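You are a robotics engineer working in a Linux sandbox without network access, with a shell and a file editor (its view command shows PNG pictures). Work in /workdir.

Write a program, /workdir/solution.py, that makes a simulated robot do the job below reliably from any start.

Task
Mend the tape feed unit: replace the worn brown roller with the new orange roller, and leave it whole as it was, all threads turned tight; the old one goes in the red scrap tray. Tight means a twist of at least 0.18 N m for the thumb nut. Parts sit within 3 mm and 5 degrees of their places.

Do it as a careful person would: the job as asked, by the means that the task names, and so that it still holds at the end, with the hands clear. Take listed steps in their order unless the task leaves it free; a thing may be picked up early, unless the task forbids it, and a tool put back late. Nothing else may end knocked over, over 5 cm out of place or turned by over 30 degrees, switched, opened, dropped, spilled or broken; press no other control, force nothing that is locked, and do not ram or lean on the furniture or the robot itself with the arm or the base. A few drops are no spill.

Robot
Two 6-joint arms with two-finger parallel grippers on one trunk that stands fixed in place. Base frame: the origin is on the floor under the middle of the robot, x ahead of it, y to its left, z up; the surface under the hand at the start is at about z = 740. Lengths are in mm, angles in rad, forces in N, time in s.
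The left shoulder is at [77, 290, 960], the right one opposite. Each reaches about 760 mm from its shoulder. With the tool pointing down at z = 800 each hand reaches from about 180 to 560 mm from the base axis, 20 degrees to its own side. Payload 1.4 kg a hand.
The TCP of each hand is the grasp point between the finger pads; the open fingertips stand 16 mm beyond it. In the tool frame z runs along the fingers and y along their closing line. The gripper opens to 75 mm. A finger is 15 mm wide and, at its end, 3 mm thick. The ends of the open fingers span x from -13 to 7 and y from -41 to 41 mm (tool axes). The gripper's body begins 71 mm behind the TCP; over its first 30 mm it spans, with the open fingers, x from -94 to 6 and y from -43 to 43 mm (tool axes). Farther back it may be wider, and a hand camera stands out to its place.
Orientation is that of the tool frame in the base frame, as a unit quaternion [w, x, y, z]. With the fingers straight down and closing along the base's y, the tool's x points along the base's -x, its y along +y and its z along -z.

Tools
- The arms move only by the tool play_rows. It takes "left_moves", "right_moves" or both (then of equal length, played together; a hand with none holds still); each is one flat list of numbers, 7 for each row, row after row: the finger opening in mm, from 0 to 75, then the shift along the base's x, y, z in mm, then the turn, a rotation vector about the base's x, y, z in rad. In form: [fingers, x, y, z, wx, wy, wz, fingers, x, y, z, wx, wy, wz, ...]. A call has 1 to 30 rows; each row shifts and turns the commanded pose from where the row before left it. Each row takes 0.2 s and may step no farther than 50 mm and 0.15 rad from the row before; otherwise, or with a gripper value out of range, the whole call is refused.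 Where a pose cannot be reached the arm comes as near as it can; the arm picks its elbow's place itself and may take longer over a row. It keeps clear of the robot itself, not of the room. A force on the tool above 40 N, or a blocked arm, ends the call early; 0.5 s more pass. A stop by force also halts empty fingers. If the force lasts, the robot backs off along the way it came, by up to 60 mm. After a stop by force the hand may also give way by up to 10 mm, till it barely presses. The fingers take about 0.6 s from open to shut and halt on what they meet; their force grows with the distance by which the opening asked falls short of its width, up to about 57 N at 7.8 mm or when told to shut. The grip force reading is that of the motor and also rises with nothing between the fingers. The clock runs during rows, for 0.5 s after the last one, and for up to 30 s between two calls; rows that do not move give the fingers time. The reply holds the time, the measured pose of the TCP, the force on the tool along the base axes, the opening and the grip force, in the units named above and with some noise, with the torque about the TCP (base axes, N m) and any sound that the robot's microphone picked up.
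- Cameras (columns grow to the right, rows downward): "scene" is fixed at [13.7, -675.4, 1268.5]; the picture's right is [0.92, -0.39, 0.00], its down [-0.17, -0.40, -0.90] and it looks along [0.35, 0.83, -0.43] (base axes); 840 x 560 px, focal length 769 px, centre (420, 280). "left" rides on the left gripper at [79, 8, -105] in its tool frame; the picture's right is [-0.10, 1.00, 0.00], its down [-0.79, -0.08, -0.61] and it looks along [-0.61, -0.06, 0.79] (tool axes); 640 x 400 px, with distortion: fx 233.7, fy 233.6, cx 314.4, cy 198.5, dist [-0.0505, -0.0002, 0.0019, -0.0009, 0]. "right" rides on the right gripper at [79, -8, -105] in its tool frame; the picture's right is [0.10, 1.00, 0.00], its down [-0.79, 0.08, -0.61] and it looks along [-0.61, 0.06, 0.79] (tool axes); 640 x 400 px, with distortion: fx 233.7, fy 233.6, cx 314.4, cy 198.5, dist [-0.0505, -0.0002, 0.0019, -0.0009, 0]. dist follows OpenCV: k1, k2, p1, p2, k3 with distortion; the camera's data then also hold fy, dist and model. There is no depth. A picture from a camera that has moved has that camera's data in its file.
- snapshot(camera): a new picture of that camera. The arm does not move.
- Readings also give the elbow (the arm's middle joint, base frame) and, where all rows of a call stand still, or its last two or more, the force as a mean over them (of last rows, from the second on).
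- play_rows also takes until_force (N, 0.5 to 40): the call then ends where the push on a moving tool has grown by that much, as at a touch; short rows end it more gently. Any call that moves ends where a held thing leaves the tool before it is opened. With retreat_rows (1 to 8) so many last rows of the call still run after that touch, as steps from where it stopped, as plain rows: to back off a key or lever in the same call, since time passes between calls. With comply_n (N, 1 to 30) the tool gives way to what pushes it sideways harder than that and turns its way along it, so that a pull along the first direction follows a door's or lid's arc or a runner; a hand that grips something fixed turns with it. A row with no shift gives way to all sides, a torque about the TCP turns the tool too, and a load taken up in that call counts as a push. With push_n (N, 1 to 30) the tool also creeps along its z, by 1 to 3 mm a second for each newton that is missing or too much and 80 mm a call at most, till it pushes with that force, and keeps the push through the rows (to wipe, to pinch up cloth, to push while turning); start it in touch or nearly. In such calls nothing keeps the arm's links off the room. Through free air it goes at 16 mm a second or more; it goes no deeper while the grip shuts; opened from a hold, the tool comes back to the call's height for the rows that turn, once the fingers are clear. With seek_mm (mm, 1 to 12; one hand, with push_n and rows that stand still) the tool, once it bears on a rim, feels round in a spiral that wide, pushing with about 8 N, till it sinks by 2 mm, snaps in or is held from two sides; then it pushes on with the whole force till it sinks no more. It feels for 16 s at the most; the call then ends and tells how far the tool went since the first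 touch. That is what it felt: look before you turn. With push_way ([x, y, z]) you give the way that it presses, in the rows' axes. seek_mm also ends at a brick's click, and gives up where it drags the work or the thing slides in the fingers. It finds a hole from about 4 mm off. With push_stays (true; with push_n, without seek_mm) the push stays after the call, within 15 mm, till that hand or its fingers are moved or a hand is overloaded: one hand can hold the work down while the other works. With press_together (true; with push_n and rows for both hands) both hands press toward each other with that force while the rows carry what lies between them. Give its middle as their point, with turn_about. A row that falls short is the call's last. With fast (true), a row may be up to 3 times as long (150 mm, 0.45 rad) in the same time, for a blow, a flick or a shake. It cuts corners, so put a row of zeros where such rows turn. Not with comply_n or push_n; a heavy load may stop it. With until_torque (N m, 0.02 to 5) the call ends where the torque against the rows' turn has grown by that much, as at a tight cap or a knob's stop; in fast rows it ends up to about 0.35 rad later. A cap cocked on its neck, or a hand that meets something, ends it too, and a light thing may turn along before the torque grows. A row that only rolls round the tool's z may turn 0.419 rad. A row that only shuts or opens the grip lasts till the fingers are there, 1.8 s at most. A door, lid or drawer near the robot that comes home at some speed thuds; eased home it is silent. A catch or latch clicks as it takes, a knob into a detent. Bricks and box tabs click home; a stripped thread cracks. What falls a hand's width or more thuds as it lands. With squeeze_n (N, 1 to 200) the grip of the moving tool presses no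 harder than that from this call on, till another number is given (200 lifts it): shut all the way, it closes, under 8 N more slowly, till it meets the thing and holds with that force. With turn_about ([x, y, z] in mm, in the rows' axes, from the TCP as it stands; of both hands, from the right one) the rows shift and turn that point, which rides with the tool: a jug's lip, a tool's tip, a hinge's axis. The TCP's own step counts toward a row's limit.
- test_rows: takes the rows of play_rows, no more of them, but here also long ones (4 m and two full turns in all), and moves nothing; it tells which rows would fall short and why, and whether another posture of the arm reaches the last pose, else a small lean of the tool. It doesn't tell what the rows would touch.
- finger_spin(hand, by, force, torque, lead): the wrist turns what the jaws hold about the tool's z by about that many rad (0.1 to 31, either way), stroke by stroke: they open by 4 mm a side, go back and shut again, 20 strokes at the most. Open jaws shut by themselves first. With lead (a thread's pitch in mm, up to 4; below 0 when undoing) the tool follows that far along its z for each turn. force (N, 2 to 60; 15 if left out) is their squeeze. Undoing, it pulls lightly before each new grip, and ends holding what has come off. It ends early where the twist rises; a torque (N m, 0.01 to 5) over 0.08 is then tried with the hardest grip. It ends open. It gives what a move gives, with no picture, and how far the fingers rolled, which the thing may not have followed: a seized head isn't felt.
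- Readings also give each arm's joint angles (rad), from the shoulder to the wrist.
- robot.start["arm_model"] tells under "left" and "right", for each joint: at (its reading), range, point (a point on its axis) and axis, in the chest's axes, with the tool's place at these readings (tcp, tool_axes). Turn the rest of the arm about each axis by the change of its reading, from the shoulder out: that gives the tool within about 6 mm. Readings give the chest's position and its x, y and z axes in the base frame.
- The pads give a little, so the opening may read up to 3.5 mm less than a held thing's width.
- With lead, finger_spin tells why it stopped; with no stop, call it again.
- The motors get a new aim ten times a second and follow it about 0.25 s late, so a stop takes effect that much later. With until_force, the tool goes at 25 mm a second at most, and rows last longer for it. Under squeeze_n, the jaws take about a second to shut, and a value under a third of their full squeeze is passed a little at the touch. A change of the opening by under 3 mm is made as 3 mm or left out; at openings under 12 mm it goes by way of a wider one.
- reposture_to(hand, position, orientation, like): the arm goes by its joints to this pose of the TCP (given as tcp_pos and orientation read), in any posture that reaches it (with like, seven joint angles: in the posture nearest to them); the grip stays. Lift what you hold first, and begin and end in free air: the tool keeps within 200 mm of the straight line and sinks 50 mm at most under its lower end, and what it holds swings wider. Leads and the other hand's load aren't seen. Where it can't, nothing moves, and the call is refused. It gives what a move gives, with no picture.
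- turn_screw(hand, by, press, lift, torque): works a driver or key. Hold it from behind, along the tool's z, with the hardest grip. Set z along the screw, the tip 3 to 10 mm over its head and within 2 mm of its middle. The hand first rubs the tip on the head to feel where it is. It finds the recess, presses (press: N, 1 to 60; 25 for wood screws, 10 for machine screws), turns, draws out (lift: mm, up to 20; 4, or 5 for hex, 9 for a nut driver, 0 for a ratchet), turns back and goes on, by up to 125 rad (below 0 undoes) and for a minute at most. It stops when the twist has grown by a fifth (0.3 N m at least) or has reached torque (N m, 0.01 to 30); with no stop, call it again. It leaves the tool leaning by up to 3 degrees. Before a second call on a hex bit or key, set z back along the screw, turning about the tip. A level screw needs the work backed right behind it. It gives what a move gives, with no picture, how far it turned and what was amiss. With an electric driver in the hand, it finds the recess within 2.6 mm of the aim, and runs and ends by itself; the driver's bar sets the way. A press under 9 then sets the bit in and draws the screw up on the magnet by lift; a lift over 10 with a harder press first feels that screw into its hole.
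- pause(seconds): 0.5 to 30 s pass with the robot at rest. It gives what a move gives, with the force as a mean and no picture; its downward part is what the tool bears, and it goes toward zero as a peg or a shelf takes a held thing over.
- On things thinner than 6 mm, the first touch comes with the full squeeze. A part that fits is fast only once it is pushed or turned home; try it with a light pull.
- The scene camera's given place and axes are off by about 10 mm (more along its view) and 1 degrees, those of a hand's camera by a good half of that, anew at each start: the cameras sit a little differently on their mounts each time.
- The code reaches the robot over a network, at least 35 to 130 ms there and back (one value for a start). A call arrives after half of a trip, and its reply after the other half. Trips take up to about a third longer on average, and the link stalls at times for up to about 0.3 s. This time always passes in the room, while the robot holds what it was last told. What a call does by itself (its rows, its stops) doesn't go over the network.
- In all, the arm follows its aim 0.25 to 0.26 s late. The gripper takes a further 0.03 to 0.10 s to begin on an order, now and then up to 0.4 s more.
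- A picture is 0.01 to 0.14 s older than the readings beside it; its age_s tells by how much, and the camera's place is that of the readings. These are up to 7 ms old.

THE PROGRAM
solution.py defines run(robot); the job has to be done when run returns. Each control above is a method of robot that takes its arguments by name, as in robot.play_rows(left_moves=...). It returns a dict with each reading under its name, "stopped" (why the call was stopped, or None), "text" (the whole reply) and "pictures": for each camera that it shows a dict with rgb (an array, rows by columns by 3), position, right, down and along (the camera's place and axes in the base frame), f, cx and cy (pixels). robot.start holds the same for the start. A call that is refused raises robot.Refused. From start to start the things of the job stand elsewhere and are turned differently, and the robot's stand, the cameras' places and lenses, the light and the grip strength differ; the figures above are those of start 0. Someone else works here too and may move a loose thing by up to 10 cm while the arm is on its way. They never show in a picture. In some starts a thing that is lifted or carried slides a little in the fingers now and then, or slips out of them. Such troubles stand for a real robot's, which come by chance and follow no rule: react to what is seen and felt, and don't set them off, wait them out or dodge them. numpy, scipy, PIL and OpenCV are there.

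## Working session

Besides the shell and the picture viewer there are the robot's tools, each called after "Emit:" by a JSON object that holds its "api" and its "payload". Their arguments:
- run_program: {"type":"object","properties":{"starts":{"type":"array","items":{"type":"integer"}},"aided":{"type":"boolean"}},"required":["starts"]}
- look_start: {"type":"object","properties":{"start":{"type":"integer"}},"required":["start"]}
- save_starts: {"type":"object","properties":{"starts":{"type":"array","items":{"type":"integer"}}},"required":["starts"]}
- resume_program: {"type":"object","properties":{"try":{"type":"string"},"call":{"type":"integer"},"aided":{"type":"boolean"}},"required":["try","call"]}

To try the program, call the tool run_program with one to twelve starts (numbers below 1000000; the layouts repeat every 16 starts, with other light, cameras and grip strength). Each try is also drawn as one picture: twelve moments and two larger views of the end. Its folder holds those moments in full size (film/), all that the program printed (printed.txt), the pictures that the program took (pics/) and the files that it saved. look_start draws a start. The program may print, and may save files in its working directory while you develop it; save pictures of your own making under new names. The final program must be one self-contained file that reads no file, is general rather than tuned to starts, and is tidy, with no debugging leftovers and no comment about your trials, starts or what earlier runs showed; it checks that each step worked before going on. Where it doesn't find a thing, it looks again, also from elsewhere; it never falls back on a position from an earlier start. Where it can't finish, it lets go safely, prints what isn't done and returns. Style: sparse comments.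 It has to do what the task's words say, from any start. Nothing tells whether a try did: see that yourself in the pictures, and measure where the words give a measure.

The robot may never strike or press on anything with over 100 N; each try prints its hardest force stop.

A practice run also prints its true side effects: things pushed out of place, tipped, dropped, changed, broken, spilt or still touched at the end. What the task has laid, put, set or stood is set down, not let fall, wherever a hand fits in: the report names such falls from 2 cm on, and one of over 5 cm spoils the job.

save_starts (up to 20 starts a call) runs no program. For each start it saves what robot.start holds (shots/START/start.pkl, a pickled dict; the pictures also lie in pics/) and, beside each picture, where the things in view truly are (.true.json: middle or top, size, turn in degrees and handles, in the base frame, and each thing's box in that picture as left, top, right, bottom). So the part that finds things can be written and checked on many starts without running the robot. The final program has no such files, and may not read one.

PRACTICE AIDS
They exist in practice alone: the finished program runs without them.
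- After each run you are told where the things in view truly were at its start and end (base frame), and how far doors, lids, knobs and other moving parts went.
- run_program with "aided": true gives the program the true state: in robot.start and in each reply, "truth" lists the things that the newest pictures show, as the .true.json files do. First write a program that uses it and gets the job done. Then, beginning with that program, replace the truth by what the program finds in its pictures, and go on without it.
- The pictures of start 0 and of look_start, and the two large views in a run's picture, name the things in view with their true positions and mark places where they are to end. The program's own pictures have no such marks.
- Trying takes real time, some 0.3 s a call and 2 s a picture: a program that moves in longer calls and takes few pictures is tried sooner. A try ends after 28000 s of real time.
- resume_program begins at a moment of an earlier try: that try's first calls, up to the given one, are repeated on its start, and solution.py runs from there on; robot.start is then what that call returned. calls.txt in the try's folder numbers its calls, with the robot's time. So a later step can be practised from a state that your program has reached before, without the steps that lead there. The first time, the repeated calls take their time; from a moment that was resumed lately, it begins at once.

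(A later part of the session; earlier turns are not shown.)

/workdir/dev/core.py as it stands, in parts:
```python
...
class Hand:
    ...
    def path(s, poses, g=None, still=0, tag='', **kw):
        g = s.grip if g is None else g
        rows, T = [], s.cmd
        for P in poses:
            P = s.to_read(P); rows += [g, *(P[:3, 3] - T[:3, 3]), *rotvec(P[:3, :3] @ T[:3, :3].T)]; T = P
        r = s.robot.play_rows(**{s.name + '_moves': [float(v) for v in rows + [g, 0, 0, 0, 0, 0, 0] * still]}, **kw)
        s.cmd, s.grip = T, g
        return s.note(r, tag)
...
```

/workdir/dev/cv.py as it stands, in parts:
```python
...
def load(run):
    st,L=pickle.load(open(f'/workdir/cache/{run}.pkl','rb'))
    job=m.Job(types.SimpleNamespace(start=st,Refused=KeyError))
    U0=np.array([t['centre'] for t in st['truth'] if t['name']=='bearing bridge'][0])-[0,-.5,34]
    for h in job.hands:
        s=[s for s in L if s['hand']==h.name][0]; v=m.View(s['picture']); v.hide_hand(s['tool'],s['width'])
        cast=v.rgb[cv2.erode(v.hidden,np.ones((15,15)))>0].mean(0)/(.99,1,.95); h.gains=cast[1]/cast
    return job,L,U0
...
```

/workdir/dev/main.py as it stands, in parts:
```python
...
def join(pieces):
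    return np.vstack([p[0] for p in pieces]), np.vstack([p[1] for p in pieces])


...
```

```bash
cd /workdir; sed -n 1010,1330p dev/main.py
```

```text
        elif part is self.worn and self.worn_in_tray(view):
            part.pose, part.lost = raised(self.tray.pose, 4), False
        return not part.lost

    def lift_on_pin(self, view, part):
        """How far the part sits above its seat, or None if it isn't on its pin."""
        fit = view.fit(part.outline, inv(view.place) @ part.seat, np.eye(4), [0.7, 0.7, 8, 0.01, 0.01, 0.01],
                       grid([0], [0], np.arange(-2, part.entry + 1, 0.5)))
        if fit.match > (0.6 if part.round else 0.5) and fit.seen > 0.35 and part.has_tint(view, fit.pose):
            return (inv(part.seat) @ view.place @ fit.pose)[2, 3]
        return None

    def viewpoints(self, hand, around=None):
        poses = []
        if around is not None:
            x = min(around[0, 3], self.unit.pose[0, 3] + 20)
            for dx, dy, yaw in [(0, 0, 0), (30, 0, 1.7), (30, 0, -1.7), (-60, 130, 0), (-60, -130, 0),
                                (60, 0, 1.7), (60, 0, -1.7)]:
                poses.append(hand_pose(np.array([max(x + dx, 240), around[1, 3] + dy, TABLE + 180]), yaw))
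        for x, y, yaw in [(310, 130, 0), (300, 380, 0), (240, 200, 0), (400, 150, -1.2), (420, 380, 0), (330, 0, -0.8)]:
            poses.append(hand_pose(np.array([x, y * hand.side, 970]), yaw * hand.side, 0 if x < 320 else LEAN))
        if self.tray.pose is not None:
            poses.append(hand_pose(self.tray.pose[:3, 3] + 140 * UP, -np.pi / 2))
        return [T for T, margin in zip(poses, hand.margin(poses)) if margin > 0.05]

    def find(self, hand, thing, view=None):
        """Finds the thing, looking from more places if need be."""
        if self.spot(self.look(hand) if view is None else view, thing):
            return
        thing.lost = thing.pose is not None and thing in self.parts
        for seeker in [hand] if hand.holding else [hand, self.other(hand)]:
            self.other(seeker).rest()
            for T in self.viewpoints(seeker, thing.pose):
                seeker.travel(T)
                if self.spot(self.look(seeker), thing):
                    return
        raise Impasse(f'the {thing.name} is nowhere to be seen')

    def look_closer(self, hand, part):
        if not part.mounted and apart(hand.pose(), part.pose) > 60:
            self.other(hand).rest()
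            hand.travel(self.viewpoints(hand, part.pose)[0])
            self.spot(self.look(hand), part)

    def map_table(self, view):
        u, shown = view.from_above(TABLE, view.hidden)
        self.table |= shown & view.green(u) & (np.linalg.norm(CELLS - view.place[:2, 3], axis=2) < 450)
        points = np.dstack([CELLS, np.full(self.table.shape, TABLE + 1)])
        disc = cv2.getStructuringElement(cv2.MORPH_ELLIPSE, (21, 21))
        known = self.table | (box_gap(points, self.unit_boxes()[0]) < 25)
        if self.tray.pose is not None:
            known |= box_gap(points, self.tray.box()) < 25
        known = cv2.morphologyEx(known.astype(np.uint8), cv2.MORPH_CLOSE, disc)
        self.room = CELL * (distance_transform_edt(known) - distance_transform_edt(1 - known))

    def survey(self):
        for hand in self.hands[::-1]:
            for T in self.viewpoints(hand):
                hand.travel(T, 75)
                view = self.look(hand)
                if view and self.spot_unit(hand, view):
                    break
            else:
                raise Setback(f'the {hand.name} camera does not find the unit')
            self.take_stock(view)
            hand.travel(hand.rest_pose, 0)
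            self.take_stock(self.look(hand))
        for thing in (self.tray, self.new):
            if thing.pose is None:
                self.find(self.hands[0], thing)

    def take_stock(self, view):
        for thing in (self.tray, self.new):
            if thing.pose is None:
                self.spot(view, thing)
        self.map_table(view)

    # Planning

    def loose_parts(self):
        return [part for part in self.parts if part.pose is not None and not part.mounted and not part.lost]

    def obstacles(self, but=()):
        trunk = np.eye(4), (-300, -600, 0), (162, 600, 865)
        things = [t for t in (self.tray, *self.loose_parts()) if t.pose is not None and t not in but]
        return [trunk, *self.unit_boxes(), *(thing.box() for thing in things)]

    def hidden_share(self, hand, part, poses):
        """How much of the part the camera would not see, with the tool just over each pose."""
        eyes = np.array([(raised(P, CLOSE) @ inv(hand.mount))[:3, 3] for P in poses])
        points = apply(poses[0], PAD) + grid([-7, 7], [-7, 7], [0])
        return np.mean([np.any([between(box, X, eyes) for box in self.obstacles([part])], 0) for X in points], 0)

    def rate(self, hand, part, poses, but=(), seated=False, shut=False):
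        """The merit of each pose of the tool at the part. After setbacks, chance has a say, so that tries differ."""
        margin = np.minimum(hand.margin(poses), hand.margin([aloft(P) for P in poses]))
        merit, fair = 40 * np.minimum(margin, 0.35), margin > 0.07
        if hand.holding:
            yaws = hand.unwound(np.array([yaw_of(P) for P in (hand.pose(), *poses)]))
            merit -= (2 if part.round else 30) * abs(yaws[1:] - yaws[0])
        if not seated:
            points = hand_points(0 if shut else part.opening)
            X = np.array([apply(raised(P, 3), points) for P in poses])
            gap = np.min([box_gap(X, box).min(1) for box in self.obstacles(but if shut else [part, *but])], 0)
            past_table = np.minimum(cell_value(self.room, X) + 0.5 * (X[..., 2] - TABLE), 0).min(1)
            merit += np.minimum(gap, 25) - 25 + 0.5 * past_table + self.setbacks * self.dice.random(len(poses))
            merit -= 0 if hand.holding else 150 * self.hidden_share(hand, part, poses) ** 2
            fair &= [all(apart(P, T) > 40 or angle(P, T) > 0.35 for T in hand.barred) for P in poses]
            fair &= (gap > (10 if hand.holding else 2)) & (X[..., 2].min(1) > min(TABLE, part.footing()[2]))
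        return np.where(fair, merit, -np.inf)

    def best_grip(self, hand, part, T, but=(), grasp=None):
        """The best yaw of the hand for the part at T, after its merit; None if there is none."""
        seated = part.seat is not None and apart(T, part.seat) < 1 and T[2, 3] > PLATE - 5
        free = part.round and not seated
        yaws = hand.unwound(np.arange(24) * np.pi / 12 if free else yaw_of(T) + np.array([-1, 1]) * np.pi / 2)
        poses = [tool_pose(part, part.grasp if grasp is None else grasp, T, yaw) for yaw in yaws]
        merit = self.rate(hand, part, poses, but, seated)
        if not (part.round or seated or hand.holding):  # the bridge is to go back the same way round
            merit -= 25 * np.isinf(self.rate(hand, part, [part.seat @ inv(T) @ P for P in poses], seated=True))
        return (merit.max(), yaws[merit.argmax()]) if np.isfinite(merit.max()) else None

    def any_grip(self, part):
        """The hand and the grip for a part however it lies, best such that it can be stood up."""
        options = []
        yaws = np.arange(24) * np.pi / 12 if part.round else yaw_of(part.pose) + np.array([-1, 1]) * np.pi / 2
        for hand in self.hands:
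            grips = [(*grip, *offset) for grip in grid(hand.unwound(yaws), part.leans) for offset in part.offsets]
            poses = [part.grip_pose(*grip) for grip in grips]
            for P, (_, lean, along, across), merit in zip(poses, grips, self.rate(hand, part, poses)):
                needed = part.upright_lean(inv(P) @ part.pose)
                tilt_left = np.pi if needed is None else abs(needed - np.clip(needed, *part.leans[[0, -1]]))
                merit -= 60 * tilt_left + 10 * abs(lean - LEAN) + 0.25 * abs(along) + 1.2 * abs(across)
                options.append((merit, hand, yaw_of(P), lean, along, across))
        merit, *grip = max(options, key=lambda option: option[0])
        return grip if np.isfinite(merit) else None

    def free_places(self, hand, taker):
        """Pose and yaw for the load at bare places from which the taker can pick it again, the nearest first."""
        part, here = hand.part, hand.load_pose()
        needed = part.upright_lean(hand.grasp)
        lean = LEAN if needed is None else np.clip(needed, *part.leans[[0, -1]])
        rest = part.resting((hand_pose(UP, np.pi / 2, lean) @ hand.grasp)[:3, :3]) if part.round else np.eye(4)
        cramped = 0 if part.round else 290
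        offsets = grid(np.arange(-270, 30, 15), np.arange(-360, 361, 15), [TABLE - PLATE])
        places = sorted((self.unit.pose @ pose(offset) for offset in offsets),
                        key=lambda T: apart(T, here) + 0.5 * apart(T, self.unit.pose) + 2 * max(cramped - T[0, 3], 0))
        spine = line((0, -part.length / 2, 0), (0, part.length / 2, 0), 9, part.width / part.length / 2)[0]
        X = np.array([apply(T, spine + 5 * UP) for T in places])
        gaps = [box_gap(X, box) for box in self.obstacles([part])]
        gaps += [box_gap(X, p.box()) - 15 for p in self.loose_parts() if p is not part]
        gaps = np.min(gaps, (0, 2))
        for least_gap, least_merit in ((45, -5), (25, -25), (15, -np.inf)):
            for T, points, gap in zip(places, X, gaps):
                if gap > least_gap and cell_value(self.room, points).min() > 35:
                    grips = [self.best_grip(hand, part, T @ rest, grasp=hand.grasp), self.best_grip(taker, part, T)]
                    if all(grips) and min(grips)[0] > least_merit:
                        yield T @ rest, grips[0][1]

    def swing(self, hand, nut):
        """The widest run of yaws through which the hand can turn the nut."""
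        yaws = -hand.side * np.pi / 4 + np.radians(np.arange(-175, 176, 5))
        poses = [tool_pose(nut, nut.grasp, nut.seat, yaw) for yaw in yaws]
        fair = np.minimum(hand.margin(poses), hand.margin([aloft(T) for T in poses])) > 0.08
        ends = np.flatnonzero(np.diff(np.r_[0, fair, 0])).reshape(-1, 2)
        return max(((yaws[a], yaws[b - 1]) for a, b in ends), key=np.ptp, default=(0, 0))

    def nut_hand(self, nut):
        hand = max(self.hands, key=lambda h: np.ptp(self.swing(h, nut)) - 0.002 * apart(h.rest_pose, nut.seat))
        if np.ptp(self.swing(hand, nut)) < 1:
            raise Impasse('no hand can turn the thumb nut')
        return hand

    def best_hand(self, part, goal, but=()):
        """The hand that reaches the goal; if both do, one that reaches the part as well."""
        def merit(hand):
            grips = [self.best_grip(hand, part, T, but) for T in (goal, level(part.pose))]
            at_work = 0.01 * apart(hand.pose(), hand.rest_pose)
            return [grip is not None for grip in grips], sum(grip[0] for grip in grips if grip) + at_work

        hand = max(self.hands, key=merit)
        if not merit(hand)[0][0]:
            raise Impasse(f'no hand gets at the place of the {part.name}')
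        return hand

    # Picking and placing

    def reach_in(self, hand, T, yaw):
        """Brings the open fingers round a part that sits on the unit."""
        goal = hand.pose_for(T, yaw)
        hand.travel(aloft(goal), hand.part.opening)
        self.look_at_unit(hand)
        hand.move(raised(goal, 20))
        view = self.look_at_unit(hand)
        hand.move(raised(goal, 14), goal, step=8)
        return view

    def grip_for(self, hand, part, T, but=()):
        grip = self.best_grip(hand, part, T, but)
        if grip is None:
            raise Setback(f'the {hand.name} hand has no room for the {part.name}')
        return grip[1]

    def close_in(self, hand, part, yaw, lean=LEAN, along=0.0, across=0.0):
        """Brings the open fingers round a loose part, unless it lies otherwise than was thought."""
        at, tilt = part.footing(), part.pose[2, 2]

        def as_thought():
            return np.linalg.norm(part.footing() - at) < 20 and abs(part.pose[2, 2] - tilt) < 0.1 and not part.mounted

        hovers = [aloft(part.grip_pose(yaw, a, along)) for a in (max(lean, LEAN), lean)]
        hand.travel(hovers[0] if hand.margin(hovers)[0] > 0.05 else hovers[1], part.opening)
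        self.find(hand, part)
        if not as_thought():
            return False
        self.other(hand).rest()
        hand.travel(raised(part.grip_pose(yaw, lean, along, across), CLOSE), part.opening)
        at = part.footing()
        if not self.spot(self.look(hand), part) and not self.setbacks:
            raise Setback(f'the {part.name} does not show from close by')
        if not as_thought():
            return False
        goal = part.grip_pose(yaw, lean, along, across)
        hand.move(raised(goal, 22), raised(goal, 9), step=10)
        hand.aim = hand.reading
        hand.move(raised(goal, 1.8), step=3)
        if part.missed:
            hand.sink(12)
        hand.grasp = inv(part.grip_pose(yaw, lean, along)) @ part.pose
        return True

    def pick(self, hand, part, yaw, *grip):
        self.other(hand).rest()
        hand.prepare(part)
        if part.mounted:
            self.reach_in(hand, part.pose, yaw)
        elif not self.close_in(hand, part, yaw, *grip):
            return False
        hand.shut()
        hand.holding, mounted, part.mounted = True, part.mounted, False
        if mounted and hand.pull(part.entry + 8, 30) < part.entry:
            hand.sink(part.entry + 10, give=9)
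            hand.release()
            part.pose, part.mounted = part.seat, True
            raise Setback(f'the {part.name} sticks')
        hand.move(aloft(hand.pose()), step=20)
        return True

    def fetch(self, hand, part):
        """Gets the part into this hand. If it has fallen over or is out of reach, it is first put somewhere better."""
        for _ in range(10):
            grip = part.stands() and self.best_grip(hand, part, part.pose)
            if not grip:
                self.shift(part, hand)
            elif self.pick(hand, part, grip[1]):
                return
        raise Setback(f'the {part.name} cannot be picked')

    def shift(self, part, taker=None):
        if part.mounted:
            hand = self.best_hand(part, part.pose)
            grip = hand, self.grip_for(hand, part, part.pose)
        else:
            grip = None if part.on_edge() else self.any_grip(part)
        if grip is None:
            self.nudge(part)
        elif self.pick(grip[0], part, *grip[1:]):
            self.park(grip[0], taker)

    def plan_nudge(self, part):
        """The hand, its pose with the fingertips beside the part, and the stroke that gains the most room."""
        X, boxes, footing = apply(part.pose, part.hull), self.obstacles([part]), part.footing()
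        ways = circle(1, 0, n=12 if part.round else 2 if part.on_edge() else 4)[0] @ turn(-yaw_of(part.pose) * UP)
        length = 32 if footing[2] < TABLE + 20 else 12
        grips = grid(np.arange(24) * np.pi / 12, np.radians([0, -15, 15, -30, 30, 45]))

        def gaps(shift):
            return np.min([box_gap(X + shift + 3 * UP, box) for box in boxes] + [cell_value(self.room, X + shift)], 0)

        for way in sorted(ways, key=lambda way: -np.minimum(gaps(length * way), 60).mean()):
            if gaps(length * way).min() < min(gaps(0).min(), 0) - 3:
                continue
            tip, stroke = footing + (((X - footing) @ way).min() - 14) * way + 2 * UP, (14 + length) * way
            starts = [hand_pose(tip, yaw, lean) @ pose(PAD - (-5 * np.sign(lean), 0, TIP)) for yaw, lean in grips]
            merits = np.array([self.rate(hand, part, starts, shut=True) - 30 * abs(grips[:, 1])
                               + self.rate(hand, part, [pose(stroke) @ P for P in starts], [part], shut=True)
                               for hand in self.hands])
            if np.isfinite(merits.max()):
                return self.hands[merits.max(1).argmax()], starts[merits.max(0).argmax()], stroke
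        raise Setback(f'no hand gets at the {part.name}')

    def nudge(self, part):
        """The shut fingertips push a hemmed-in part into the open, or lay the bridge flat."""
        hand, start, stroke = self.plan_nudge(part)
        at = part.footing()
        self.other(hand).rest()
        hand.prepare(part)
        hand.travel(aloft(start), 0)
        for height in (35, 8):
            self.spot(self.look(hand), part)
            if np.linalg.norm(part.footing() - at) > 20:
                return
            hand.move(pose(part.footing() - at + height * UP) @ start, step=12)
        hand.sink(18)
        start = raised(hand.to_true(hand.aim), 17 if part.on_edge() else 2)
        hand.play([(0, T) for T in hand.way([start, pose(stroke) @ start], 5)], until_force=18)
        hand.move(pose(-0.15 * stroke + 10 * UP) @ hand.pose(), aloft(hand.pose()), step=15)
        hand.release()
        self.find(hand, part)

    def set_down(self, hand, T, yaw):
        hand.move(aloft(hand.pose_for(T, yaw)), hand.pose_for(raised(T, 9), yaw), step=20)
        if not hand.sink(apply(hand.pose(), PAD)[2] - TABLE + 15):
            raise Setback(f'the {hand.part.name} found no footing')
        hand.release()
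        hand.move(aloft(hand.pose()))

    def park(self, hand, taker=None):
        part = hand.part
        for T, yaw in self.free_places(hand, taker or hand):
            aside = T if part.round else T @ pose((45, 0, 0))
```

```bash
cd /workdir; sed -n 1330,1600p dev/main.py; cat dev/t55.py dev/t54.py dev/moved.py dev/harness.py dev/wrapper.py
```

```text
            aside = T if part.round else T @ pose((45, 0, 0))
            hand.travel(aloft(hand.pose_for(aside, yaw)))
            if self.is_bare(self.look(hand), part, T):
                self.set_down(hand, T, yaw)
                return self.find(hand, part)
        raise Impasse(f'there is no room to put the {part.name} down')

    def is_bare(self, view, part, T):
        u, shown = view.from_above(TABLE, self.masked(view, self.obstacles([part])[1:]))
        half = np.array([part.width, part.length, 0]) / 2
        shown &= box_gap(np.dstack([CELLS, np.full(shown.shape, TABLE)]), (level(T), -half, half + UP)) < 15
        white = (view.pixel(view.layers['white'], u) > 150) & ~view.green(u)
        taken = shown & (white | (view.pixel(view.layers['warm'], u) > 25))
        if taken.sum() * CELL ** 2 < 120:
            return True
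        self.room = np.minimum(self.room, CELL * distance_transform_edt(~taken))
        return False

    def line_up(self, hand, T, yaw):
        """Brings the load to T, each time from above, so that the arm's lag is the same and drops out."""
        for _ in range(6):
            hand.move(hand.pose_for(raised(T, 6), yaw), hand.pose_for(T, yaw), step=4)
            self.look_at_unit(hand)
            hand.aim = hand.reading
            error = inv(hand.pose_for(T, yaw) @ hand.grasp) @ hand.load_pose()
            if np.linalg.norm(error[:2, 3]) < 0.6 and (hand.part.round or abs(yaw_of(error)) < 0.007):
                return

    def offers(self, hand, yaw):
        """Holds the load over its pins again and again, a little nearer or farther along the camera's view."""
        part = hand.part
        toward = -np.array([np.cos(yaw), np.sin(yaw), 0])
        for offset in (0, 1.5, -1.5, 0, 3, -3):
            if not part.round:
                hand.travel(aloft(hand.pose_for(part.seat @ pose((-85, 0, 0)), yaw)))
                if not self.look(hand).load_seen:
                    raise Setback(f'the {part.name} does not show in the fingers')
            hand.travel(aloft(hand.pose_for(part.seat, yaw)))
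            self.look_at_unit(hand)
            if hand.barely_holds() or angle(hand.pose_for(part.seat, yaw), hand_pose(UP, yaw)) > 0.25:
                raise Setback(f'the {part.name} has slid in the fingers')
            self.line_up(hand, pose(offset * toward) @ raised(part.seat, part.entry + 4), yaw)
            yield
            hand.move(aloft(hand.pose()), step=15)
        raise Setback(f'the {part.name} does not go on')

    def load_lift(self, hand):
        self.look(hand)
        return (inv(hand.part.seat) @ hand.load_pose())[2, 3]

    # The steps

    def take_off(self, part, floor=TABLE):
        """Done when the part lies at the floor's height: a nut that fell on the plate waits till the bridge is off."""
        for _ in range(5):
            if part.footing()[2] < floor + 20:
                return
            if part.mounted and part in self.nuts:
                self.park(self.unscrew(part))
            else:
                self.shift(part)
        raise Setback(f'the {part.name} is still on the unit')

    def unscrew(self, nut):
        hand = self.nut_hand(nut)
        self.other(hand).rest()
        hand.prepare(nut)
        low, high = self.swing(hand, nut)
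        lift = self.lift_on_pin(self.reach_in(hand, nut.seat, low), nut) or 0.0
        back = []
        for stroke in range(int(10 * 2 * np.pi / (high - low))):
            T = raised(nut.seat, np.clip(lift, 0, THREAD_START - NUT_SEAT))
            hand.shut(back + [(nut.opening, hand.pose_for(T, low))], 200)
            before = hand.pose()[2, 3]
            end = low if stroke == 0 and lift > 4 else high  # it may already be loose
            hand.play([(0, P) for P in hand.arc(T, low, end, 7)], fast=True)
            lift += PITCH * (end - low) / (2 * np.pi)
            if (lift > 3.5 or hand.pose()[2, 3] - before > 3) and hand.comes_free():
                hand.holding, nut.mounted = True, False
                hand.move(aloft(hand.pose()), step=20)
                return hand
            back = [(nut.opening, P) for P in [None, *hand.arc(raised(T, 4), end, low, -3.5)]]
        hand.release()
        raise Setback('the thumb nut does not come off')

    def tell_rollers_apart(self):
        hand = self.best_hand(self.worn, self.worn.seat)
        self.other(hand).rest()
        hand.prepare(self.worn)
        yaw = self.grip_for(hand, self.worn, self.worn.seat)
        hand.travel(aloft(hand.pose_for(self.worn.seat, yaw)), self.worn.opening)
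        view = self.look_at_unit(hand)
        tints = {y: view.tint(inv(view.place) @ self.unit.pose, circle(12, 25, (0, y))[0]).sum() for y in (-AXLE, AXLE)}
        if not np.ptp(list(tints.values())) > 0.25:
            raise Setback('the rollers cannot be told apart')
        self.seat(self.worn, max(tints, key=tints.get), 0, AXLE_TOP)
        self.new.seat, self.new.entry = self.worn.seat, self.worn.entry

    def scrap(self):
        worn, tray = self.worn, self.tray
        if apart(worn.pose, tray.pose) < 30:
            return
        hand = self.best_hand(worn, raised(tray.pose, 4), [tray])
        self.fetch(hand, worn)
        for _ in range(4):
            T = raised(tray.pose, 4)
            yaw = self.grip_for(hand, worn, T, [tray])
            hand.travel(aloft(hand.pose_for(T, yaw)))
            self.find(hand, tray)
            if apart(tray.pose, hand.load_pose()) < 25:
                break
        else:
            raise Setback('the tray is not where it seemed')
        self.set_down(hand, raised(tray.pose, 4), yaw)
        if not self.worn_in_tray(self.look(hand)):
            worn.lost = True
            raise Setback('the worn roller does not show in the tray')

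    def worn_in_tray(self, view):
        """Tells from a steep view whether enough of the tray's inside is brown."""
        if apart(view.place, self.tray.pose) > 0.8 * (view.place[2, 3] - TABLE) or not self.spot(view, self.tray):
            return False
        X = apply(inv(view.place) @ self.tray.pose, grid(np.arange(-44, 45, 2), np.arange(-54, 55, 2), [18]))
        u = view.project(X)
        r, g, b = view.pixel(view.rgb, u[view.shown(u, view.hidden)]).T
        return 4 * ((r > g) & (r - g < 0.42 * r) & (g - b > 0.06 * r)).sum() > 400

    def put_on(self, part):
        if part.mounted and part.pose[2, 3] < part.seat[2, 3] + 2:
            return
        hand = self.best_hand(part, part.seat)
        self.fetch(hand, part)
        for _ in self.offers(hand, self.grip_for(hand, part, part.seat)):
            hand.sink(part.entry + 14, 4, 6)
            lift = self.load_lift(hand)
            if 3 < lift < part.entry - 4:
                hand.sink(lift + 12, 4, 13)
                lift = self.load_lift(hand)
            if lift < 3:
                break
        hand.release()
        part.pose, part.mounted = part.seat, True
        hand.move(raised(hand.pose(), 25), step=12)
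        hand.move(aloft(hand.pose()))
        view = self.look(hand)
        lift = self.lift_on_pin(view, part) or 0.0
        if lift > 4 or not part.has_tint(view, inv(view.place) @ part.seat):
            part.lost, part.mounted = True, False
            raise Setback(f'the {part.name} does not sit in its place')

    def screw_on(self, nut):
        hand = self.nut_hand(nut)
        low, high = self.swing(hand, nut)
        if not nut.mounted:
            self.fetch(hand, nut)
            for _ in self.offers(hand, high):
                hand.sink(15, give=5)
                T = pose((0, 0, (inv(nut.seat) @ hand.load_pose())[2, 3] - 4)) @ nut.seat
                hand.play([(0, P) for P in hand.arc(T, high, low, -1)], fast=True)
                if not hand.comes_free():
                    break
            hand.release()
            nut.pose, nut.mounted = nut.seat, True
            hand.move(raised(hand.pose(), 25))
        self.other(hand).rest()
        hand.prepare(nut)
        self.run_down(hand, nut, low, high)
        self.tighten(hand, nut, high)
        hand.move(aloft(hand.pose()))

    def nut_lift(self, view, nut):
        lift = self.lift_on_pin(view, nut)
        if lift is None:
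            nut.lost, nut.mounted = True, False
            raise Setback('the thumb nut is not on its stud')
        return max(lift, 0.0)

    def run_down(self, hand, nut, low, high):
        lift = self.nut_lift(self.reach_in(hand, raised(nut.seat, THREAD_START - NUT_SEAT), high), nut)
        back = []
        for _ in range(int(10 * 2 * np.pi / (high - low))):
            T = raised(nut.seat, lift)
            hand.shut(back + [(nut.opening, hand.pose_for(T, high))])
            stopped = hand.play([(0, P) for P in hand.arc(T, high, low, -0.5)], fast=True, until_torque=0.2)
            lift = max(lift - PITCH * (high - low) / (2 * np.pi), 0)
            back = [(nut.opening, P) for P in [None, *hand.arc(T, hand.unwound(yaw_of(hand.pose())), high)]]
            if stopped or lift == 0:
                hand.play(back, fast=True)
                lift, back = self.nut_lift(self.look_at_unit(hand), nut), []
                if stopped and lift < 4.5:
                    return
        hand.release()
        raise Setback('the thumb nut does not run down')

    def tighten(self, hand, nut, high):
        """Turns till the pads slip on the nut, which keeps the thread from harm, and measures that twist."""
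        for squeeze in (40, 200):
            hand.move(hand.pose_for(nut.seat, high), hand.pose_for(nut.seat, high - 0.3))
            friction = hand.torque
            hand.shut(squeeze=squeeze)
            twists = []
            for yaw in high - 0.3 - 0.17 * np.arange(1, 9):
                hand.play([(0, T) for T in hand.way([hand.pose_for(nut.seat, yaw)], 5, 0.06)])
                twists.append(hand.torque - friction)
            hand.release()
            if sorted(twists)[-3] > 0.22:
                return
        raise Setback('the thumb nut does not get tight')

    def recover(self):
        for hand in self.hands:
            if not hand.holding and hand.part is not None and hand.opening == 0:
                hand.release()
            if apart(hand.pose(), hand.rest_pose) > 40:
                hand.move(aloft(hand.pose()), step=15)
            if hand.holding:
                self.park(hand)
        for part in self.parts:
            if part.lost:
                self.find(self.nearest_hand(part), part)
                self.look_closer(self.nearest_hand(part), part)

    def attempt(self, step):
        for self.setbacks in range(8):
            try:
                if self.setbacks:
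                    self.recover()
                return step()
            except Setback as setback:
                print(f'Trying again: {setback}.')
        raise Impasse('too many setbacks')

    def withdraw(self):
        def let_go():
            if hand.holding:
                hand.sink(hand.pose()[2, 3] - TABLE, 4, 6)
            if hand.holding or hand.part and hand.opening == 0:
                hand.release()

        for hand in sorted(self.hands, key=lambda h: h.pose()[2, 3]):
            for action in (lambda: hand.holding and self.park(hand), let_go, hand.rest):
                try:
                    action()
                except (Setback, Impasse) as trouble:
                    print(f'While withdrawing: {trouble}.')

    def run(self):
        first, second = self.nuts
        steps = [('find the unit, the new roller and the tray', self.survey),
                 ('take the first thumb nut off', lambda: self.take_off(first, PLATE)),
                 ('take the second thumb nut off', lambda: self.take_off(second, PLATE)),
                 ('take the bridge off', lambda: [self.take_off(part) for part in (self.bridge, first, second)]),
                 ('tell which roller is the worn one', self.tell_rollers_apart),
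                 ('put the worn roller in the scrap tray', self.scrap),
                 ('put the orange roller on', lambda: self.put_on(self.new)),
                 ('put the bridge back', lambda: self.put_on(self.bridge)),
                 ('screw the first thumb nut tight', lambda: self.screw_on(first)),
                 ('screw the second thumb nut tight', lambda: self.screw_on(second))]
        try:
            while steps:
                self.attempt(steps[0][1])
                print(f'Done: {steps.pop(0)[0]}.')
        except Impasse as impasse:
            print(f'Stopped, because {impasse}. Not done: {"; ".join(name for name, _ in steps)}.')
        self.withdraw()


def run(robot):
    Job(robot).run()
"""coverage round the unit"""
import sys,time; sys.path.insert(0,'/workdir/dev')
from cv import *
job,L,U0=load(sys.argv[1])
for s in L[:6]:
    h,v=restore(job,s,True)
    if job.unit.pose is not None: job.map_table(v)
for p in job.parts: p.missed=False; p.lost=True; p.mounted=False
for h in job.hands: h.holding=False; h.shift*=0; h.tilt=np.eye(3)
U=job.unit.pose; b=job.bridge
def show(part,T,name):
    part.pose,part.lost=T,False; t=time.time()
    if not part.on_edge() and job.any_grip(part): r='grip'
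    else:
        try: h,P,st=job.plan_nudge(part); r=f'nudge {h.name} {st.round()} yaw {np.degrees(m.yaw_of(P)):.0f} lean {np.degrees(np.arccos(-P[2,2])):.0f}'
        except m.Setback: r='NONE'
    print(name,r,f'{time.time()-t:.1f}s',flush=True); part.lost=True
for x,y,yaw in [(-58,0,0),(-58,20,0),(-58,-40,0),(-62,0,.08),(58,0,0),(0,122,1.57),(0,-122,1.57),(-175,120,0),(-165,120,0),(-185,0,0),(-160,-50,.5)]:
    show(b,U@m.upright((x,y,-40),yaw),f'bridge {x} {y} {yaw}')
for x,y,yaw in [(-75,120,-.7),(-50,0,0),(-160,0,0)]: show(b,U@m.upright((x,y,-40),yaw)@b.resting(m.turn([0,np.pi/2,0])),f'edge {x} {y}')
for p,r in((job.nuts[0],12.6),(job.new,15.8)):
    for x,y in[(-44-r,0),(44+r,0),(12+r,85+r),(-12-r,-85-r),(-195,0)]: show(p,U@m.upright((x,y,-40)),f'{p.name} {x} {y}')
    for x,y in[(0,38),(25,20),(-20,62)]: show(p,U@m.upright((x,y,0)),f'{p.name} on plate {x} {y}')
import sys; sys.path.insert(0,'/workdir/dev')
from cv import *
job,L,U0=load(sys.argv[1])
for s in L[:6]:
    h,v=restore(job,s,True)
    if job.unit.pose is not None: job.map_table(v)
for p in job.parts: p.missed=False; p.lost=True; p.mounted=False
for h in job.hands: h.holding=False; h.shift*=0; h.tilt=np.eye(3)
ys=range(-420,421,40); print(job.unit.pose[:3,3])
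for part in [job.parts[int(k)] for k in sys.argv[2:]]:
    print(part.name); part.lost=False
    for x in (170,185,200,215,230):
        row=''
        for y in ys:
            part.pose=m.upright((x,y,740))
            if any(job.best_grip(h,part,part.pose) for h in job.hands): row+='#'
            elif job.any_grip(part): row+='+'
            else:
                try: job.plan_nudge(part); row+='d'
                except m.Setback: row+='.'
        print(x,row,flush=True)
    part.lost=True
"""Dev only: rebuilds the state of an earlier try with its own code, then goes on with the present code."""
import sys,io,glob,contextlib,traceback,pickle
import numpy as np, harness
def go(robot,run,oldpatch=None,patch=None,stop_after=99):
    L=harness.load(run); upto=min(range(1,len(L)),key=lambda i:abs(L[i][2].get('time',-9)-robot.start['time']))
    old=harness.module(f'/workdir/runs/{run}/used.txt'); r0=harness.Rec(None,run,upto); harness.instrument(old,r0)
    if oldpatch: oldpatch(old,r0)
    buf=io.StringIO()
    with contextlib.redirect_stdout(buf):
        try: old.run(r0)
        except harness.End: pass
    done=buf.getvalue().count('Done: '); job=r0.job
    out=sys.stdout; f=open('details.txt','w')
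    class Tee:
        def write(s,t):
            f.write(t); f.flush()
            if t.startswith(('Trying','Stopped','While','Traceback','  File','REPLAY','Done')) or 'Error' in t: out.write(t[:150]+'\n')
        def flush(s): out.flush()
    sys.stdout=Tee()
    try:
        m=harness.module('/workdir/dev/main.py'); rec=harness.Rec(robot); rec.start=r0.start; rec.n=upto; rec.job=job; harness.instrument(m,rec)
        open('used.txt','w').write(m.SRC)
        if patch: patch(m,rec)
        for o in (job,*job.hands,*[h.arm for h in job.hands],*job.parts,job.unit,job.tray): o.__class__=getattr(m,type(o).__name__)
        for h in job.hands: h.robot=rec; h.__dict__.setdefault('gains',np.ones(3))
        for t in job.parts: t.__dict__.setdefault('missed',False)
        att=m.Job.attempt; st=[0]
        def attempt(s,step):
            st[0]+=1
            if st[0]<=done: return
            if st[0]>done+stop_after: raise m.Impasse('probe over')
            if st[0]==done+1:
                first=[1]
                def again():
                    if first: first.pop(); raise m.Setback('resumed')
                    return step()
                return att(s,again)
            return att(s,step)
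        m.Job.attempt=attempt
        job.run()
    except Exception: traceback.print_exc(file=sys.stdout)
    finally: sys.stdout=out

def pick(robot,cases,**k):
    """cases: (run, call); takes the one whose time fits"""
    import re,drops
    def t(run,call):
        for l in open(f'/workdir/runs/{run}/calls.txt'):
            w=l.split()
            if w[0]==str(call): return float(w[1])
    run,call=min(cases,key=lambda c:abs(t(*c)-robot.start['time']))
    src=open(f"/workdir/runs/{run}/solution.py").read(); g=re.search(r"patch=(drops.*)\)\s*$",src)
    print('case',run,call)
    go(robot,run,eval(g.group(1)) if g else None,**k)
"""Dev only: records every reply, can replay an earlier try, prints details."""
import sys, pickle, os, time, traceback, json
sys.path.insert(0,'/workdir/dev')
import numpy as np
np.set_printoptions(precision=1,suppress=True,linewidth=220,legacy='1.25')
class End(BaseException): pass
class Rec:
    def __init__(s, robot, replay=None, upto=None):
        s.robot=robot; s.log=[]; s.old=[]; s.truth={}; s.n=0; s.Refused=getattr(robot,'Refused',type('R',(Exception,),{}))
        if replay:
            L=load(replay); s.start=L[0][2]; s.old=L[1:]
            if robot is not None: upto=min(range(1,len(L)),key=lambda i:abs(L[i][2].get('time',-9)-robot.start['time'])) if upto is None else upto
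            if upto: s.old=s.old[:upto]
        else: s.start=robot.start
        s.f=open('log.pkl','wb') if robot is not None else None
        s.keep('start',{},s.start)
    def keep(s,name,kw,r):
        if s.f: pickle.dump((name,kw,r),s.f); s.f.flush()
        s.last=r
    def __getattr__(s,name):
        def call(**kw):
            s.n+=1
            if s.old:
                n,k,r=s.old.pop(0)
                if n!=name or set(k)!=set(kw): print('REPLAY MISMATCH',s.n,n,name,list(k),list(kw)); raise End()
            elif s.robot is None: raise End()
            else: r=getattr(s.robot,name)(**kw)
            s.keep(name,kw,r); return r
        return call
def load(run):
    L=[]; f=open(f'/workdir/runs/{run}/log.pkl','rb')
    while True:
        try: L.append(pickle.load(f))
        except Exception: return L
def instrument(m,rec):
    deg=np.degrees
    def caller():
        f=sys._getframe(2); n=[]
        while f and len(n)<3:
            if f.f_code.co_filename.endswith('main.py') and f.f_code.co_name not in('<lambda>','attempt','run'): n.append(f.f_code.co_name)
            f=f.f_back
        return '<'.join(n)
    note=m.Hand.note
    def n2(s,r):
        note(s,r); h=s.name
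        if hasattr(s,'aim'):
            T=s.pose(); x=[k for k in r if 'out of reach' in k]
            print(f"#{rec.n} {r['time']:.1f} {h[0]} {caller()[5:]} pad {m.apply(T,m.PAD)} yaw {deg(m.yaw_of(T)):.0f} F {np.array(r[h+'_wrist_force'])} tq {r[h+'_wrist_torque'][2]} g {s.width}",(r['stopped'] or '')[:110],r[x[0]] if x else '',*[f'{k}: {r[k]}' for k in r if 'sound' in k or 'heard' in k or 'micro' in k])
    m.Hand.note=n2
    fit=m.View.fit
    def f2(s,outline,*a,**k):
        f=fit(s,outline,*a,**k); s.__dict__.setdefault('fits',[]).append((outline,f)); FITS.append((getattr(getattr(outline,'__self__',None),'name','fingers').split()[-1][:4],f)); return f
    m.View.fit=f2; FITS=[]
    def flush():
        F=sorted(FITS,key=lambda f:-f[1].merit)[:3] if len(FITS)>4 else FITS; t=(f'[{len(FITS)}] ' if len(FITS)>4 else '')+' '.join(f'{n} {f.match:.2f}({f.merit:.2f})/{f.seen:.2f}' for n,f in F); FITS.clear(); return t
    NAMES={'orange roller':'orange roller','worn roller':'worn brown roller','bridge':'bearing bridge','thumb nut':'thumb nut','scrap tray':'red scrap tray'}
    st=rec.start.get('truth'); U0=None
    if st:
        c=[t['centre'] for t in st if t['name']=='red scrap tray inside' and 0] 
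        n=[t['centre'] for t in st if t['name']=='bearing bridge']
        if n: U0=np.array(n[0])-[0,-.5,34]
    def vs(job,part,T):
        tr=[t for t in rec.last.get('truth') or [] if t['name']==NAMES[part.name]]
        if not tr or U0 is None: return ''
        p=m.apply(m.inv(job.unit.pose)@T,[0,0,part.height/2]); t=min(tr,key=lambda t:np.linalg.norm(t['centre']-U0-p))
        return f"err {p-(t['centre']-U0)} tilt {deg(np.arccos(np.clip(T[2,2],-1,1))):.0f}/{t['tilt']}"
    look=m.Job.look
    def l2(s,h):
        FITS.clear(); v=look(s,h); rec.view=v; rec.job=s
        if v is None: print("look None",flush()); return v
        t=f"#{rec.n} look {caller()} {flush()} sighted {v.sighted} shift {h.shift} {deg(m.rotvec(h.tilt))}"
        if h.holding:
            D=m.inv(h.part.grasp)@h.grasp; L=m.inv(s.unit.pose)@h.load_pose()
            t+=f" grasp {h.grasp[:3,3]-h.part.grasp[:3,3]} {deg(m.rotvec(h.grasp[:3,:3]@h.part.grasp[:3,:3].T))} load {L[:3,3]} {deg(m.yaw_of(L)):.1f} {vs(s,h.part,h.load_pose())}"
        print(t)
        if HOOK: HOOK[0](rec,s,h,v)
        return v
    m.Job.look=l2
    spot=m.Job.spot
    def s2(s,v,th,*a,**k):
        r=spot(s,v,th,*a,**k); print('     spot',th.name,r,flush(),(m.inv(s.unit.pose)@th.pose)[:3,3] if r else '',vs(s,th,th.pose) if r else ''); return r
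    m.Job.spot=s2
    lp=m.Job.lift_on_pin
    def p2(s,v,part):
        r=lp(s,v,part); print('     lift',r and round(r,2),flush(),vs(s,part,m.raised(part.seat,r)) if r is not None else ''); return r
    m.Job.lift_on_pin=p2
HOOK=[]
def module(path):
    import types
    m=types.ModuleType('main'); m.SRC=open(path).read(); exec(compile(m.SRC,'main.py','exec'),m.__dict__); return m
def go(robot,replay=None,upto=None,patch=None,current=False):
    if robot is not None:
        out=sys.stdout; f=open('details.txt','w')
        class Tee:
            def write(s,t):
                f.write(t); f.flush()
                if t.startswith(('Trying','Stopped','While','Traceback','  File','REPLAY')) or 'Error' in t: out.write(t[:150]+'\n')
            def flush(s): out.flush()
        sys.stdout=Tee()
        try: return go2(robot,replay,upto,patch,current)
        finally: sys.stdout=out
    return go2(robot,replay,upto,patch,current)
def go2(robot,replay=None,upto=None,patch=None,current=False):
    used=f'/workdir/runs/{replay}/used.txt'
    m=module(used if robot is None and not current and os.path.exists(used) else '/workdir/dev/main.py')
    if robot is not None: open('used.txt','w').write(m.SRC)
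    rec=Rec(robot,replay,upto); instrument(m,rec); rec.m=m
    if patch: patch(m,rec)
    t=time.time()
    try: m.run(rec)
    except End: print('END')
    except Exception: traceback.print_exc(file=sys.stdout)
    print('wall',time.time()-t)
    return rec
if __name__=='__main__': go(None,sys.argv[1],current=len(sys.argv)>2)
import sys; sys.path.insert(0,'/workdir/dev')
import harness
def run(robot): harness.go(robot)
```

```bash
cd /workdir/dev; cat cv.py; time python t55.py 025_start80
```

```text
"""Rebuilds job/hand/view from the cache."""
import sys,pickle,glob,copy,types
sys.path.insert(0,'/workdir/dev')
import numpy as np, cv2, harness
m=harness.module('/workdir/dev/main.py')
def runs(pat='019_*'): return sorted(p.split('/')[-1][:-4] for p in glob.glob(f'/workdir/cache/{pat}.pkl'))
def load(run):
    st,L=pickle.load(open(f'/workdir/cache/{run}.pkl','rb'))
    job=m.Job(types.SimpleNamespace(start=st,Refused=KeyError))
    U0=np.array([t['centre'] for t in st['truth'] if t['name']=='bearing bridge'][0])-[0,-.5,34]
    for h in job.hands:
        s=[s for s in L if s['hand']==h.name][0]; v=m.View(s['picture']); v.hide_hand(s['tool'],s['width'])
        cast=v.rgb[cv2.erode(v.hidden,np.ones((15,15)))>0].mean(0)/(.99,1,.95); h.gains=cast[1]/cast
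    return job,L,U0
def restore(job,s,after=False):
    h=job.hands[s['hand']=='right']; h.tool,h.width,h.reading=s['tool'],s['width'],s['reading']
    h.shift,h.tilt,h.grasp=(s['shift2'],s['tilt2'],s['grasp2']) if after else (s['shift'],s['tilt'],s['grasp'])
    h.holding=s['held']; h.part=job.parts[s['holding']] if s['held'] else None
    for t,d in zip((*job.parts,job.unit,job.tray),s['things']): t.__dict__.update(copy.deepcopy(d))
    v=m.View(s['picture'],*[h.gains]*hasattr(m,'FINGER_GREY')); v.hide_hand(h.tool,h.width)
    if after:
        if h.holding: v.cover(v.hidden,m.apply(h.tool@h.grasp,h.part.corners()))
        v.place,v.sighted=s['place'],s['sighted']
    return h,v
bridge -58 0 0 NONE 0.9s
bridge -58 20 0 NONE 0.9s
bridge -58 -40 0 nudge right [ 0. 46.  0.] yaw -60 lean 15 0.7s
bridge -62 0 0.08 nudge right [  4. -46.   0.] yaw 90 lean 0 0.8s
bridge 58 0 0 nudge right [ 0. 46.  0.] yaw -0 lean 0 0.4s
bridge 0 122 1.57 grip 0.1s
bridge 0 -122 1.57 grip 0.1s
bridge -175 120 0 nudge left [ -0. -46.   0.] yaw -0 lean 30 0.6s
bridge -165 120 0 nudge left [ -0. -46.   0.] yaw -0 lean 30 0.6s
bridge -185 0 0 nudge left [ -0. -46.   0.] yaw 15 lean 30 0.6s
bridge -160 -50 0.5 grip 0.1s
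edge -75 120 nudge left [-35.  30.   0.] yaw -105 lean 0 0.2s
edge -50 0 NONE 0.2s
edge -160 0 NONE 0.5s
thumb nut -56.6 0 NONE 1.8s
thumb nut 56.6 0 NONE 1.8s
thumb nut 24.6 97.6 NONE 1.9s
thumb nut -24.6 -97.6 grip 0.1s
thumb nut -195 0 NONE 1.8s
thumb nut on plate 0 38 grip 0.1s
thumb nut on plate 25 20 grip 0.1s
thumb nut on plate -20 62 grip 0.1s
orange roller -59.8 0 nudge right [ -0. -46.   0.] yaw 120 lean 30 1.8s
orange roller 59.8 0 grip 0.1s
orange roller 27.8 100.8 NONE 1.9s
orange roller -27.8 -100.8 NONE 1.9s
orange roller -195 0 NONE 1.9s
orange roller on plate 0 38 grip 0.1s
orange roller on plate 25 20 grip 0.1s
orange roller on plate -20 62 grip 0.1s
real	0m24.163s
user	0m24.054s
sys	0m0.219s
```

```bash
cd /workdir; ls runs | tail -20; cat dev/drops.py; sed -n 1270,1305p dev/main_034.py
```

```text
028_start103
029_start103
030_start69
031_start78
032_start80
033_start79
034_start112
034_start113
034_start114
034_start115
034_start116
034_start117
034_start118
034_start119
034_start120
034_start121
034_start122
034_start123
035_start112
036_start67
"""Dev only: lets held parts fall at random moments, to practise the recovery."""
import numpy as np
def make(chance,most=5):
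    def patch(m,rec):
        seed=int(abs(sum(rec.start['left_tcp_pos'])*1e3+sum(rec.start['right_tcp_pos'])*7e4)); rng=np.random.default_rng(seed)
        play=m.Hand.play; st=dict(left=None,count=0,was={})
        def p(h,steps,**o):
            if not h.holding:
                st['was'][h.name]=False; return play(h,steps,**o)
            if not st['was'].get(h.name):
                st['was'][h.name]=True
                c=chance.get(h.part.name,0)
                st['left']=(int(rng.integers(3,16)) if rng.random()<.7 else int(rng.integers(16,60))) if rng.random()<c and st['count']<most else None
            if st['left'] is None or o: return play(h,steps,**o)
            if st['left']>len(steps): st['left']-=len(steps); return play(h,steps,**o)
            k=st['left']; st['left']=None; st['count']+=1
            if play(h,steps[:k]): return True
            print(f'Trying FORCED DROP of {h.part.name} at {(m.inv(rec.job.unit.pose)@h.load_pose())[:3,3].round()} #{rec.n}')
            h.holding=False; play(h,[(h.width+7,None)]); h.holding=True
            return play(h,[(0,None)])
        m.Hand.play=p
    return patch
        elif self.pick(grip[0], part, *grip[1:]):
            self.park(grip[0], taker)

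    def drag_clear(self, part):
        """The shut fingertips draw a hemmed-in part into the open, or lay the bridge flat."""
        X, boxes = apply(part.pose, part.hull), self.obstacles([part])
        ways = circle(1, 0)[0] if part.round else apply(upright((0, 0, 0), yaw_of(part.pose)), [(1, 0, 0), (-1, 0, 0)])
        way = max(ways, key=lambda d: min(box_gap(X + 25 * d + 9 * UP, box).min() for box in boxes))
        middle = apply(part.pose, part.middle)
        top = middle + (((X - middle) @ way).max() / 2 - 3) * way + (X[:, 2].max() - middle[2] + 6) * UP
        poses = [hand_pose(top, yaw, 0) for yaw in np.arange(24) * np.pi / 12]
        merits = np.array([self.rate(hand, part, poses, shut=True) for hand in self.hands])
        if not np.isfinite(merits.max()):
            raise Setback(f'no hand gets at the {part.name}')
        hand, goal = self.hands[merits.max(1).argmax()], poses[merits.max(0).argmax()]
        self.other(hand).rest()
        hand.prepare(part)
        hand.travel(aloft(goal), 0)
        for height in (25, 8):
            self.spot(self.look(hand), part)
            moved = apply(part.pose, part.middle) - middle
            if np.linalg.norm(moved) > 20:
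                return
            hand.move(pose(moved + height * UP) @ goal, step=12)
        hand.sink(18)
        start, push, pressed = hand.pose(), hand.push, hand.to_true(hand.aim)
        for d in range(5, 55, 5):
            pressed = raised(pressed, np.clip(hand.push - push - 5, -4, 8) / 4)
            if hand.play([(0, pose(d * way) @ pressed)]) or apart(hand.pose(), start) > (25 if top[2] < PLATE else 9):
                break
        hand.move(aloft(hand.pose()), step=15)
        hand.release()
        self.find(hand, part)

    def set_down(self, hand, T, yaw):
        hand.move(aloft(hand.pose_for(T, yaw)), hand.pose_for(raised(T, 9), yaw), step=20)
```

```bash
cd /workdir/dev; cat trk.py; cat > t56.py <<'EOF'
"""where parts were parked, and outside moves"""
import sys,glob,pickle; sys.path.insert(0,'/workdir/dev')
import numpy as np, harness
np.set_printoptions(precision=0,suppress=True)
for d in sorted(sum([glob.glob(f'/workdir/runs/{p}_*') for p in sys.argv[1:]],[])):
    run=d.split('/')[-1]
    try: L=harness.load(run)
    except Exception: continue
    seen={}
    for n,k,r in L:
        for t in r.get('truth') or []:
            c=np.array(t['centre'])
            if t['name'] in('thumb nut','bearing bridge','orange roller','red scrap tray') and c[2]<762:
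                s=seen.setdefault(t['name'],[])
                if all(np.linalg.norm(c[:2]-o[:2])>25 for o in s): s.append(c)
    print(run,' | '.join(f"{n[:7]} "+' '.join(f'({c[0]:.0f},{c[1]:.0f})' for c in s) for n,s in sorted(seen.items())),flush=True)
EOF
python t56.py 034 023 024 2>&1 | cut -c1-220
```

```text
"""trk.py RUN name: when the thing truly moved"""
import sys,harness,numpy as np
L=harness.load(sys.argv[1]); last=None
for i,(n,k,r) in enumerate(L):
    for t in r.get('truth') or []:
        if t['name']==sys.argv[2]:
            c=np.array(t['centre'])
            if last is None or np.linalg.norm(c-last)>float(sys.argv[3]): print(i,r.get('time'),c,t.get('turn_deg',t.get('turn')),t.get('tilt')); last=c
Traceback (most recent call last):
  File "/workdir/dev/t56.py", line 12, in <module>
    c=np.array(t['centre'])
               ~^^^^^^^^^^
KeyError: 'centre'
```

```bash
cd /workdir/dev; sed -i "s/            c=np.array(t\['centre'\])/            c=np.array(t.get('centre',[0,0,999]))/" t56.py; python t56.py 034 023 024 022 2>&1 | cut -c1-220
```

```text
022_start48 bearing (231,170) | orange  (273,4) | red scr (417,263) | thumb n (264,-84) (305,97)
022_start49 bearing (287,-31) | orange  (363,-53) | red scr (517,313) | thumb n (409,-125) (360,59)
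022_start50 bearing (307,257) | orange  (226,15) | red scr (417,363) | thumb n (307,-71) (261,111)
022_start51 bearing (309,104) | orange  (237,-138) | red scr (417,213) | thumb n (310,-224) (264,-42)
022_start52 bearing (309,210) | orange  (284,-74) | red scr (417,313) | thumb n (336,-136) (264,59) (310,-145)
022_start53 bearing (282,88) (231,-177) | orange  (273,-149) | red scr (417,213) | thumb n (334,-236) (263,-43) (281,3)
022_start56 bearing (236,-85) (255,-54) (270,-31) | orange  (366,-224) | red scr (467,213) | thumb n (314,-133) (314,-41)
022_start59 bearing (310,164) | orange  (290,-173) | red scr (417,263) | thumb n (264,-99) (261,11)
022_start60 bearing (270,-134) | orange  (453,-289) | red scr (517,163) | thumb n (361,-180) (363,-93)
022_start61 bearing (288,-131) | orange  (427,-425) | red scr (517,213) | thumb n (365,-132) (362,-40)
022_start62 bearing (295,108) | orange  (331,-33) | red scr (517,313) | thumb n (411,-124) (359,61) (363,-129) (323,-133)
022_start63 bearing (304,247) | orange  (215,18) | red scr (417,363) | thumb n (311,-72) (263,111)
023_start64 bearing (232,169) | orange  (273,4) | red scr (417,263) | thumb n (265,-84) (305,97)
023_start65 bearing (285,14) | orange  (363,-53) | red scr (517,313) | thumb n (409,-124) (361,57)
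023_start66 bearing (308,258) | orange  (226,15) | red scr (417,363) | thumb n (299,-59) (262,112) (261,15) (258,-14)
023_start67 bearing (309,107) | orange  (237,-138) (530,-97) (459,-27) (437,-40) | red scr (417,213) | thumb n (295,-223) (264,-42)
023_start68 bearing (265,73) | orange  (284,-73) | red scr (417,313) | thumb n (335,-136) (282,184) (179,169) (98,161) (72,150)
023_start69 bearing (324,103) (288,-49) | orange  (273,-149) | red scr (417,213) | thumb n (336,-236) (260,-42)
023_start70 bearing (299,58) | orange  (352,-196) (381,-256) (394,-282) | red scr (467,263) | thumb n (314,-84) (379,68) (362,97) (389,113)
023_start71 bearing (316,-75) (287,-80) | orange  (370,-294) | red scr (467,313) | thumb n (362,-101) (309,58)
023_start72 orange  (366,-224) | red scr (467,213) | thumb n (120,-133) (150,-113)
023_start73 bearing (309,160) | orange  (274,-220) (296,-162) | red scr (417,263) | thumb n (288,-93) (264,12) (265,-81)
023_start74 bearing (236,-83) (281,-59) (343,-35) | orange  (362,-219) | red scr (467,263) | thumb n (314,-85) (310,8)
023_start76 bearing (302,-181) | orange  (453,-289) | red scr (517,163) | thumb n (365,-185) (362,-92)
024_start74 bearing (343,-35) (233,-81) | red scr (467,263) | thumb n (307,8) (314,-85) (258,38)
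034_start112 bearing (233,169) (215,125) (202,89) | orange  (273,4) | red scr (417,263) | thumb n (265,-84) (306,99)
034_start113 bearing (271,11) | orange  (363,-53) | red scr (517,313) | thumb n (410,-125) (361,56)
034_start114 bearing (307,259) | orange  (226,15) | red scr (417,363) | thumb n (304,-69) (264,109) (297,-4) (261,19)
034_start115 bearing (279,90) | orange  (237,-138) | red scr (417,213) | thumb n (310,-222) (265,-41)
034_start116 bearing (280,194) | orange  (284,-73) | red scr (417,313) | thumb n (334,-138) (263,59)
034_start117 bearing (312,104) (267,130) | orange  (273,-149) | red scr (417,213) | thumb n (336,-236) (264,-41)
034_start118 bearing (240,-5) | orange  (352,-196) | red scr (467,263) | thumb n (311,-82) (314,8) (306,-27) (284,5)
034_start119 bearing (250,-24) | orange  (370,-294) | red scr (467,313) | thumb n (314,-34) (309,56)
034_start120 bearing (235,-55) | orange  (366,-224) | red scr (467,213) | thumb n (314,-133) (312,-41) (322,-105)
034_start121 bearing (307,160) | orange  (274,-220) | red scr (417,263) | thumb n (265,-85) (263,13)
034_start122 bearing (236,-50) | orange  (362,-219) | red scr (467,263) | thumb n (314,-84) (308,59) (313,-24)
034_start123 bearing (310,164) | orange  (290,-173) | red scr (417,263) | thumb n (264,-86) (264,15)
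```

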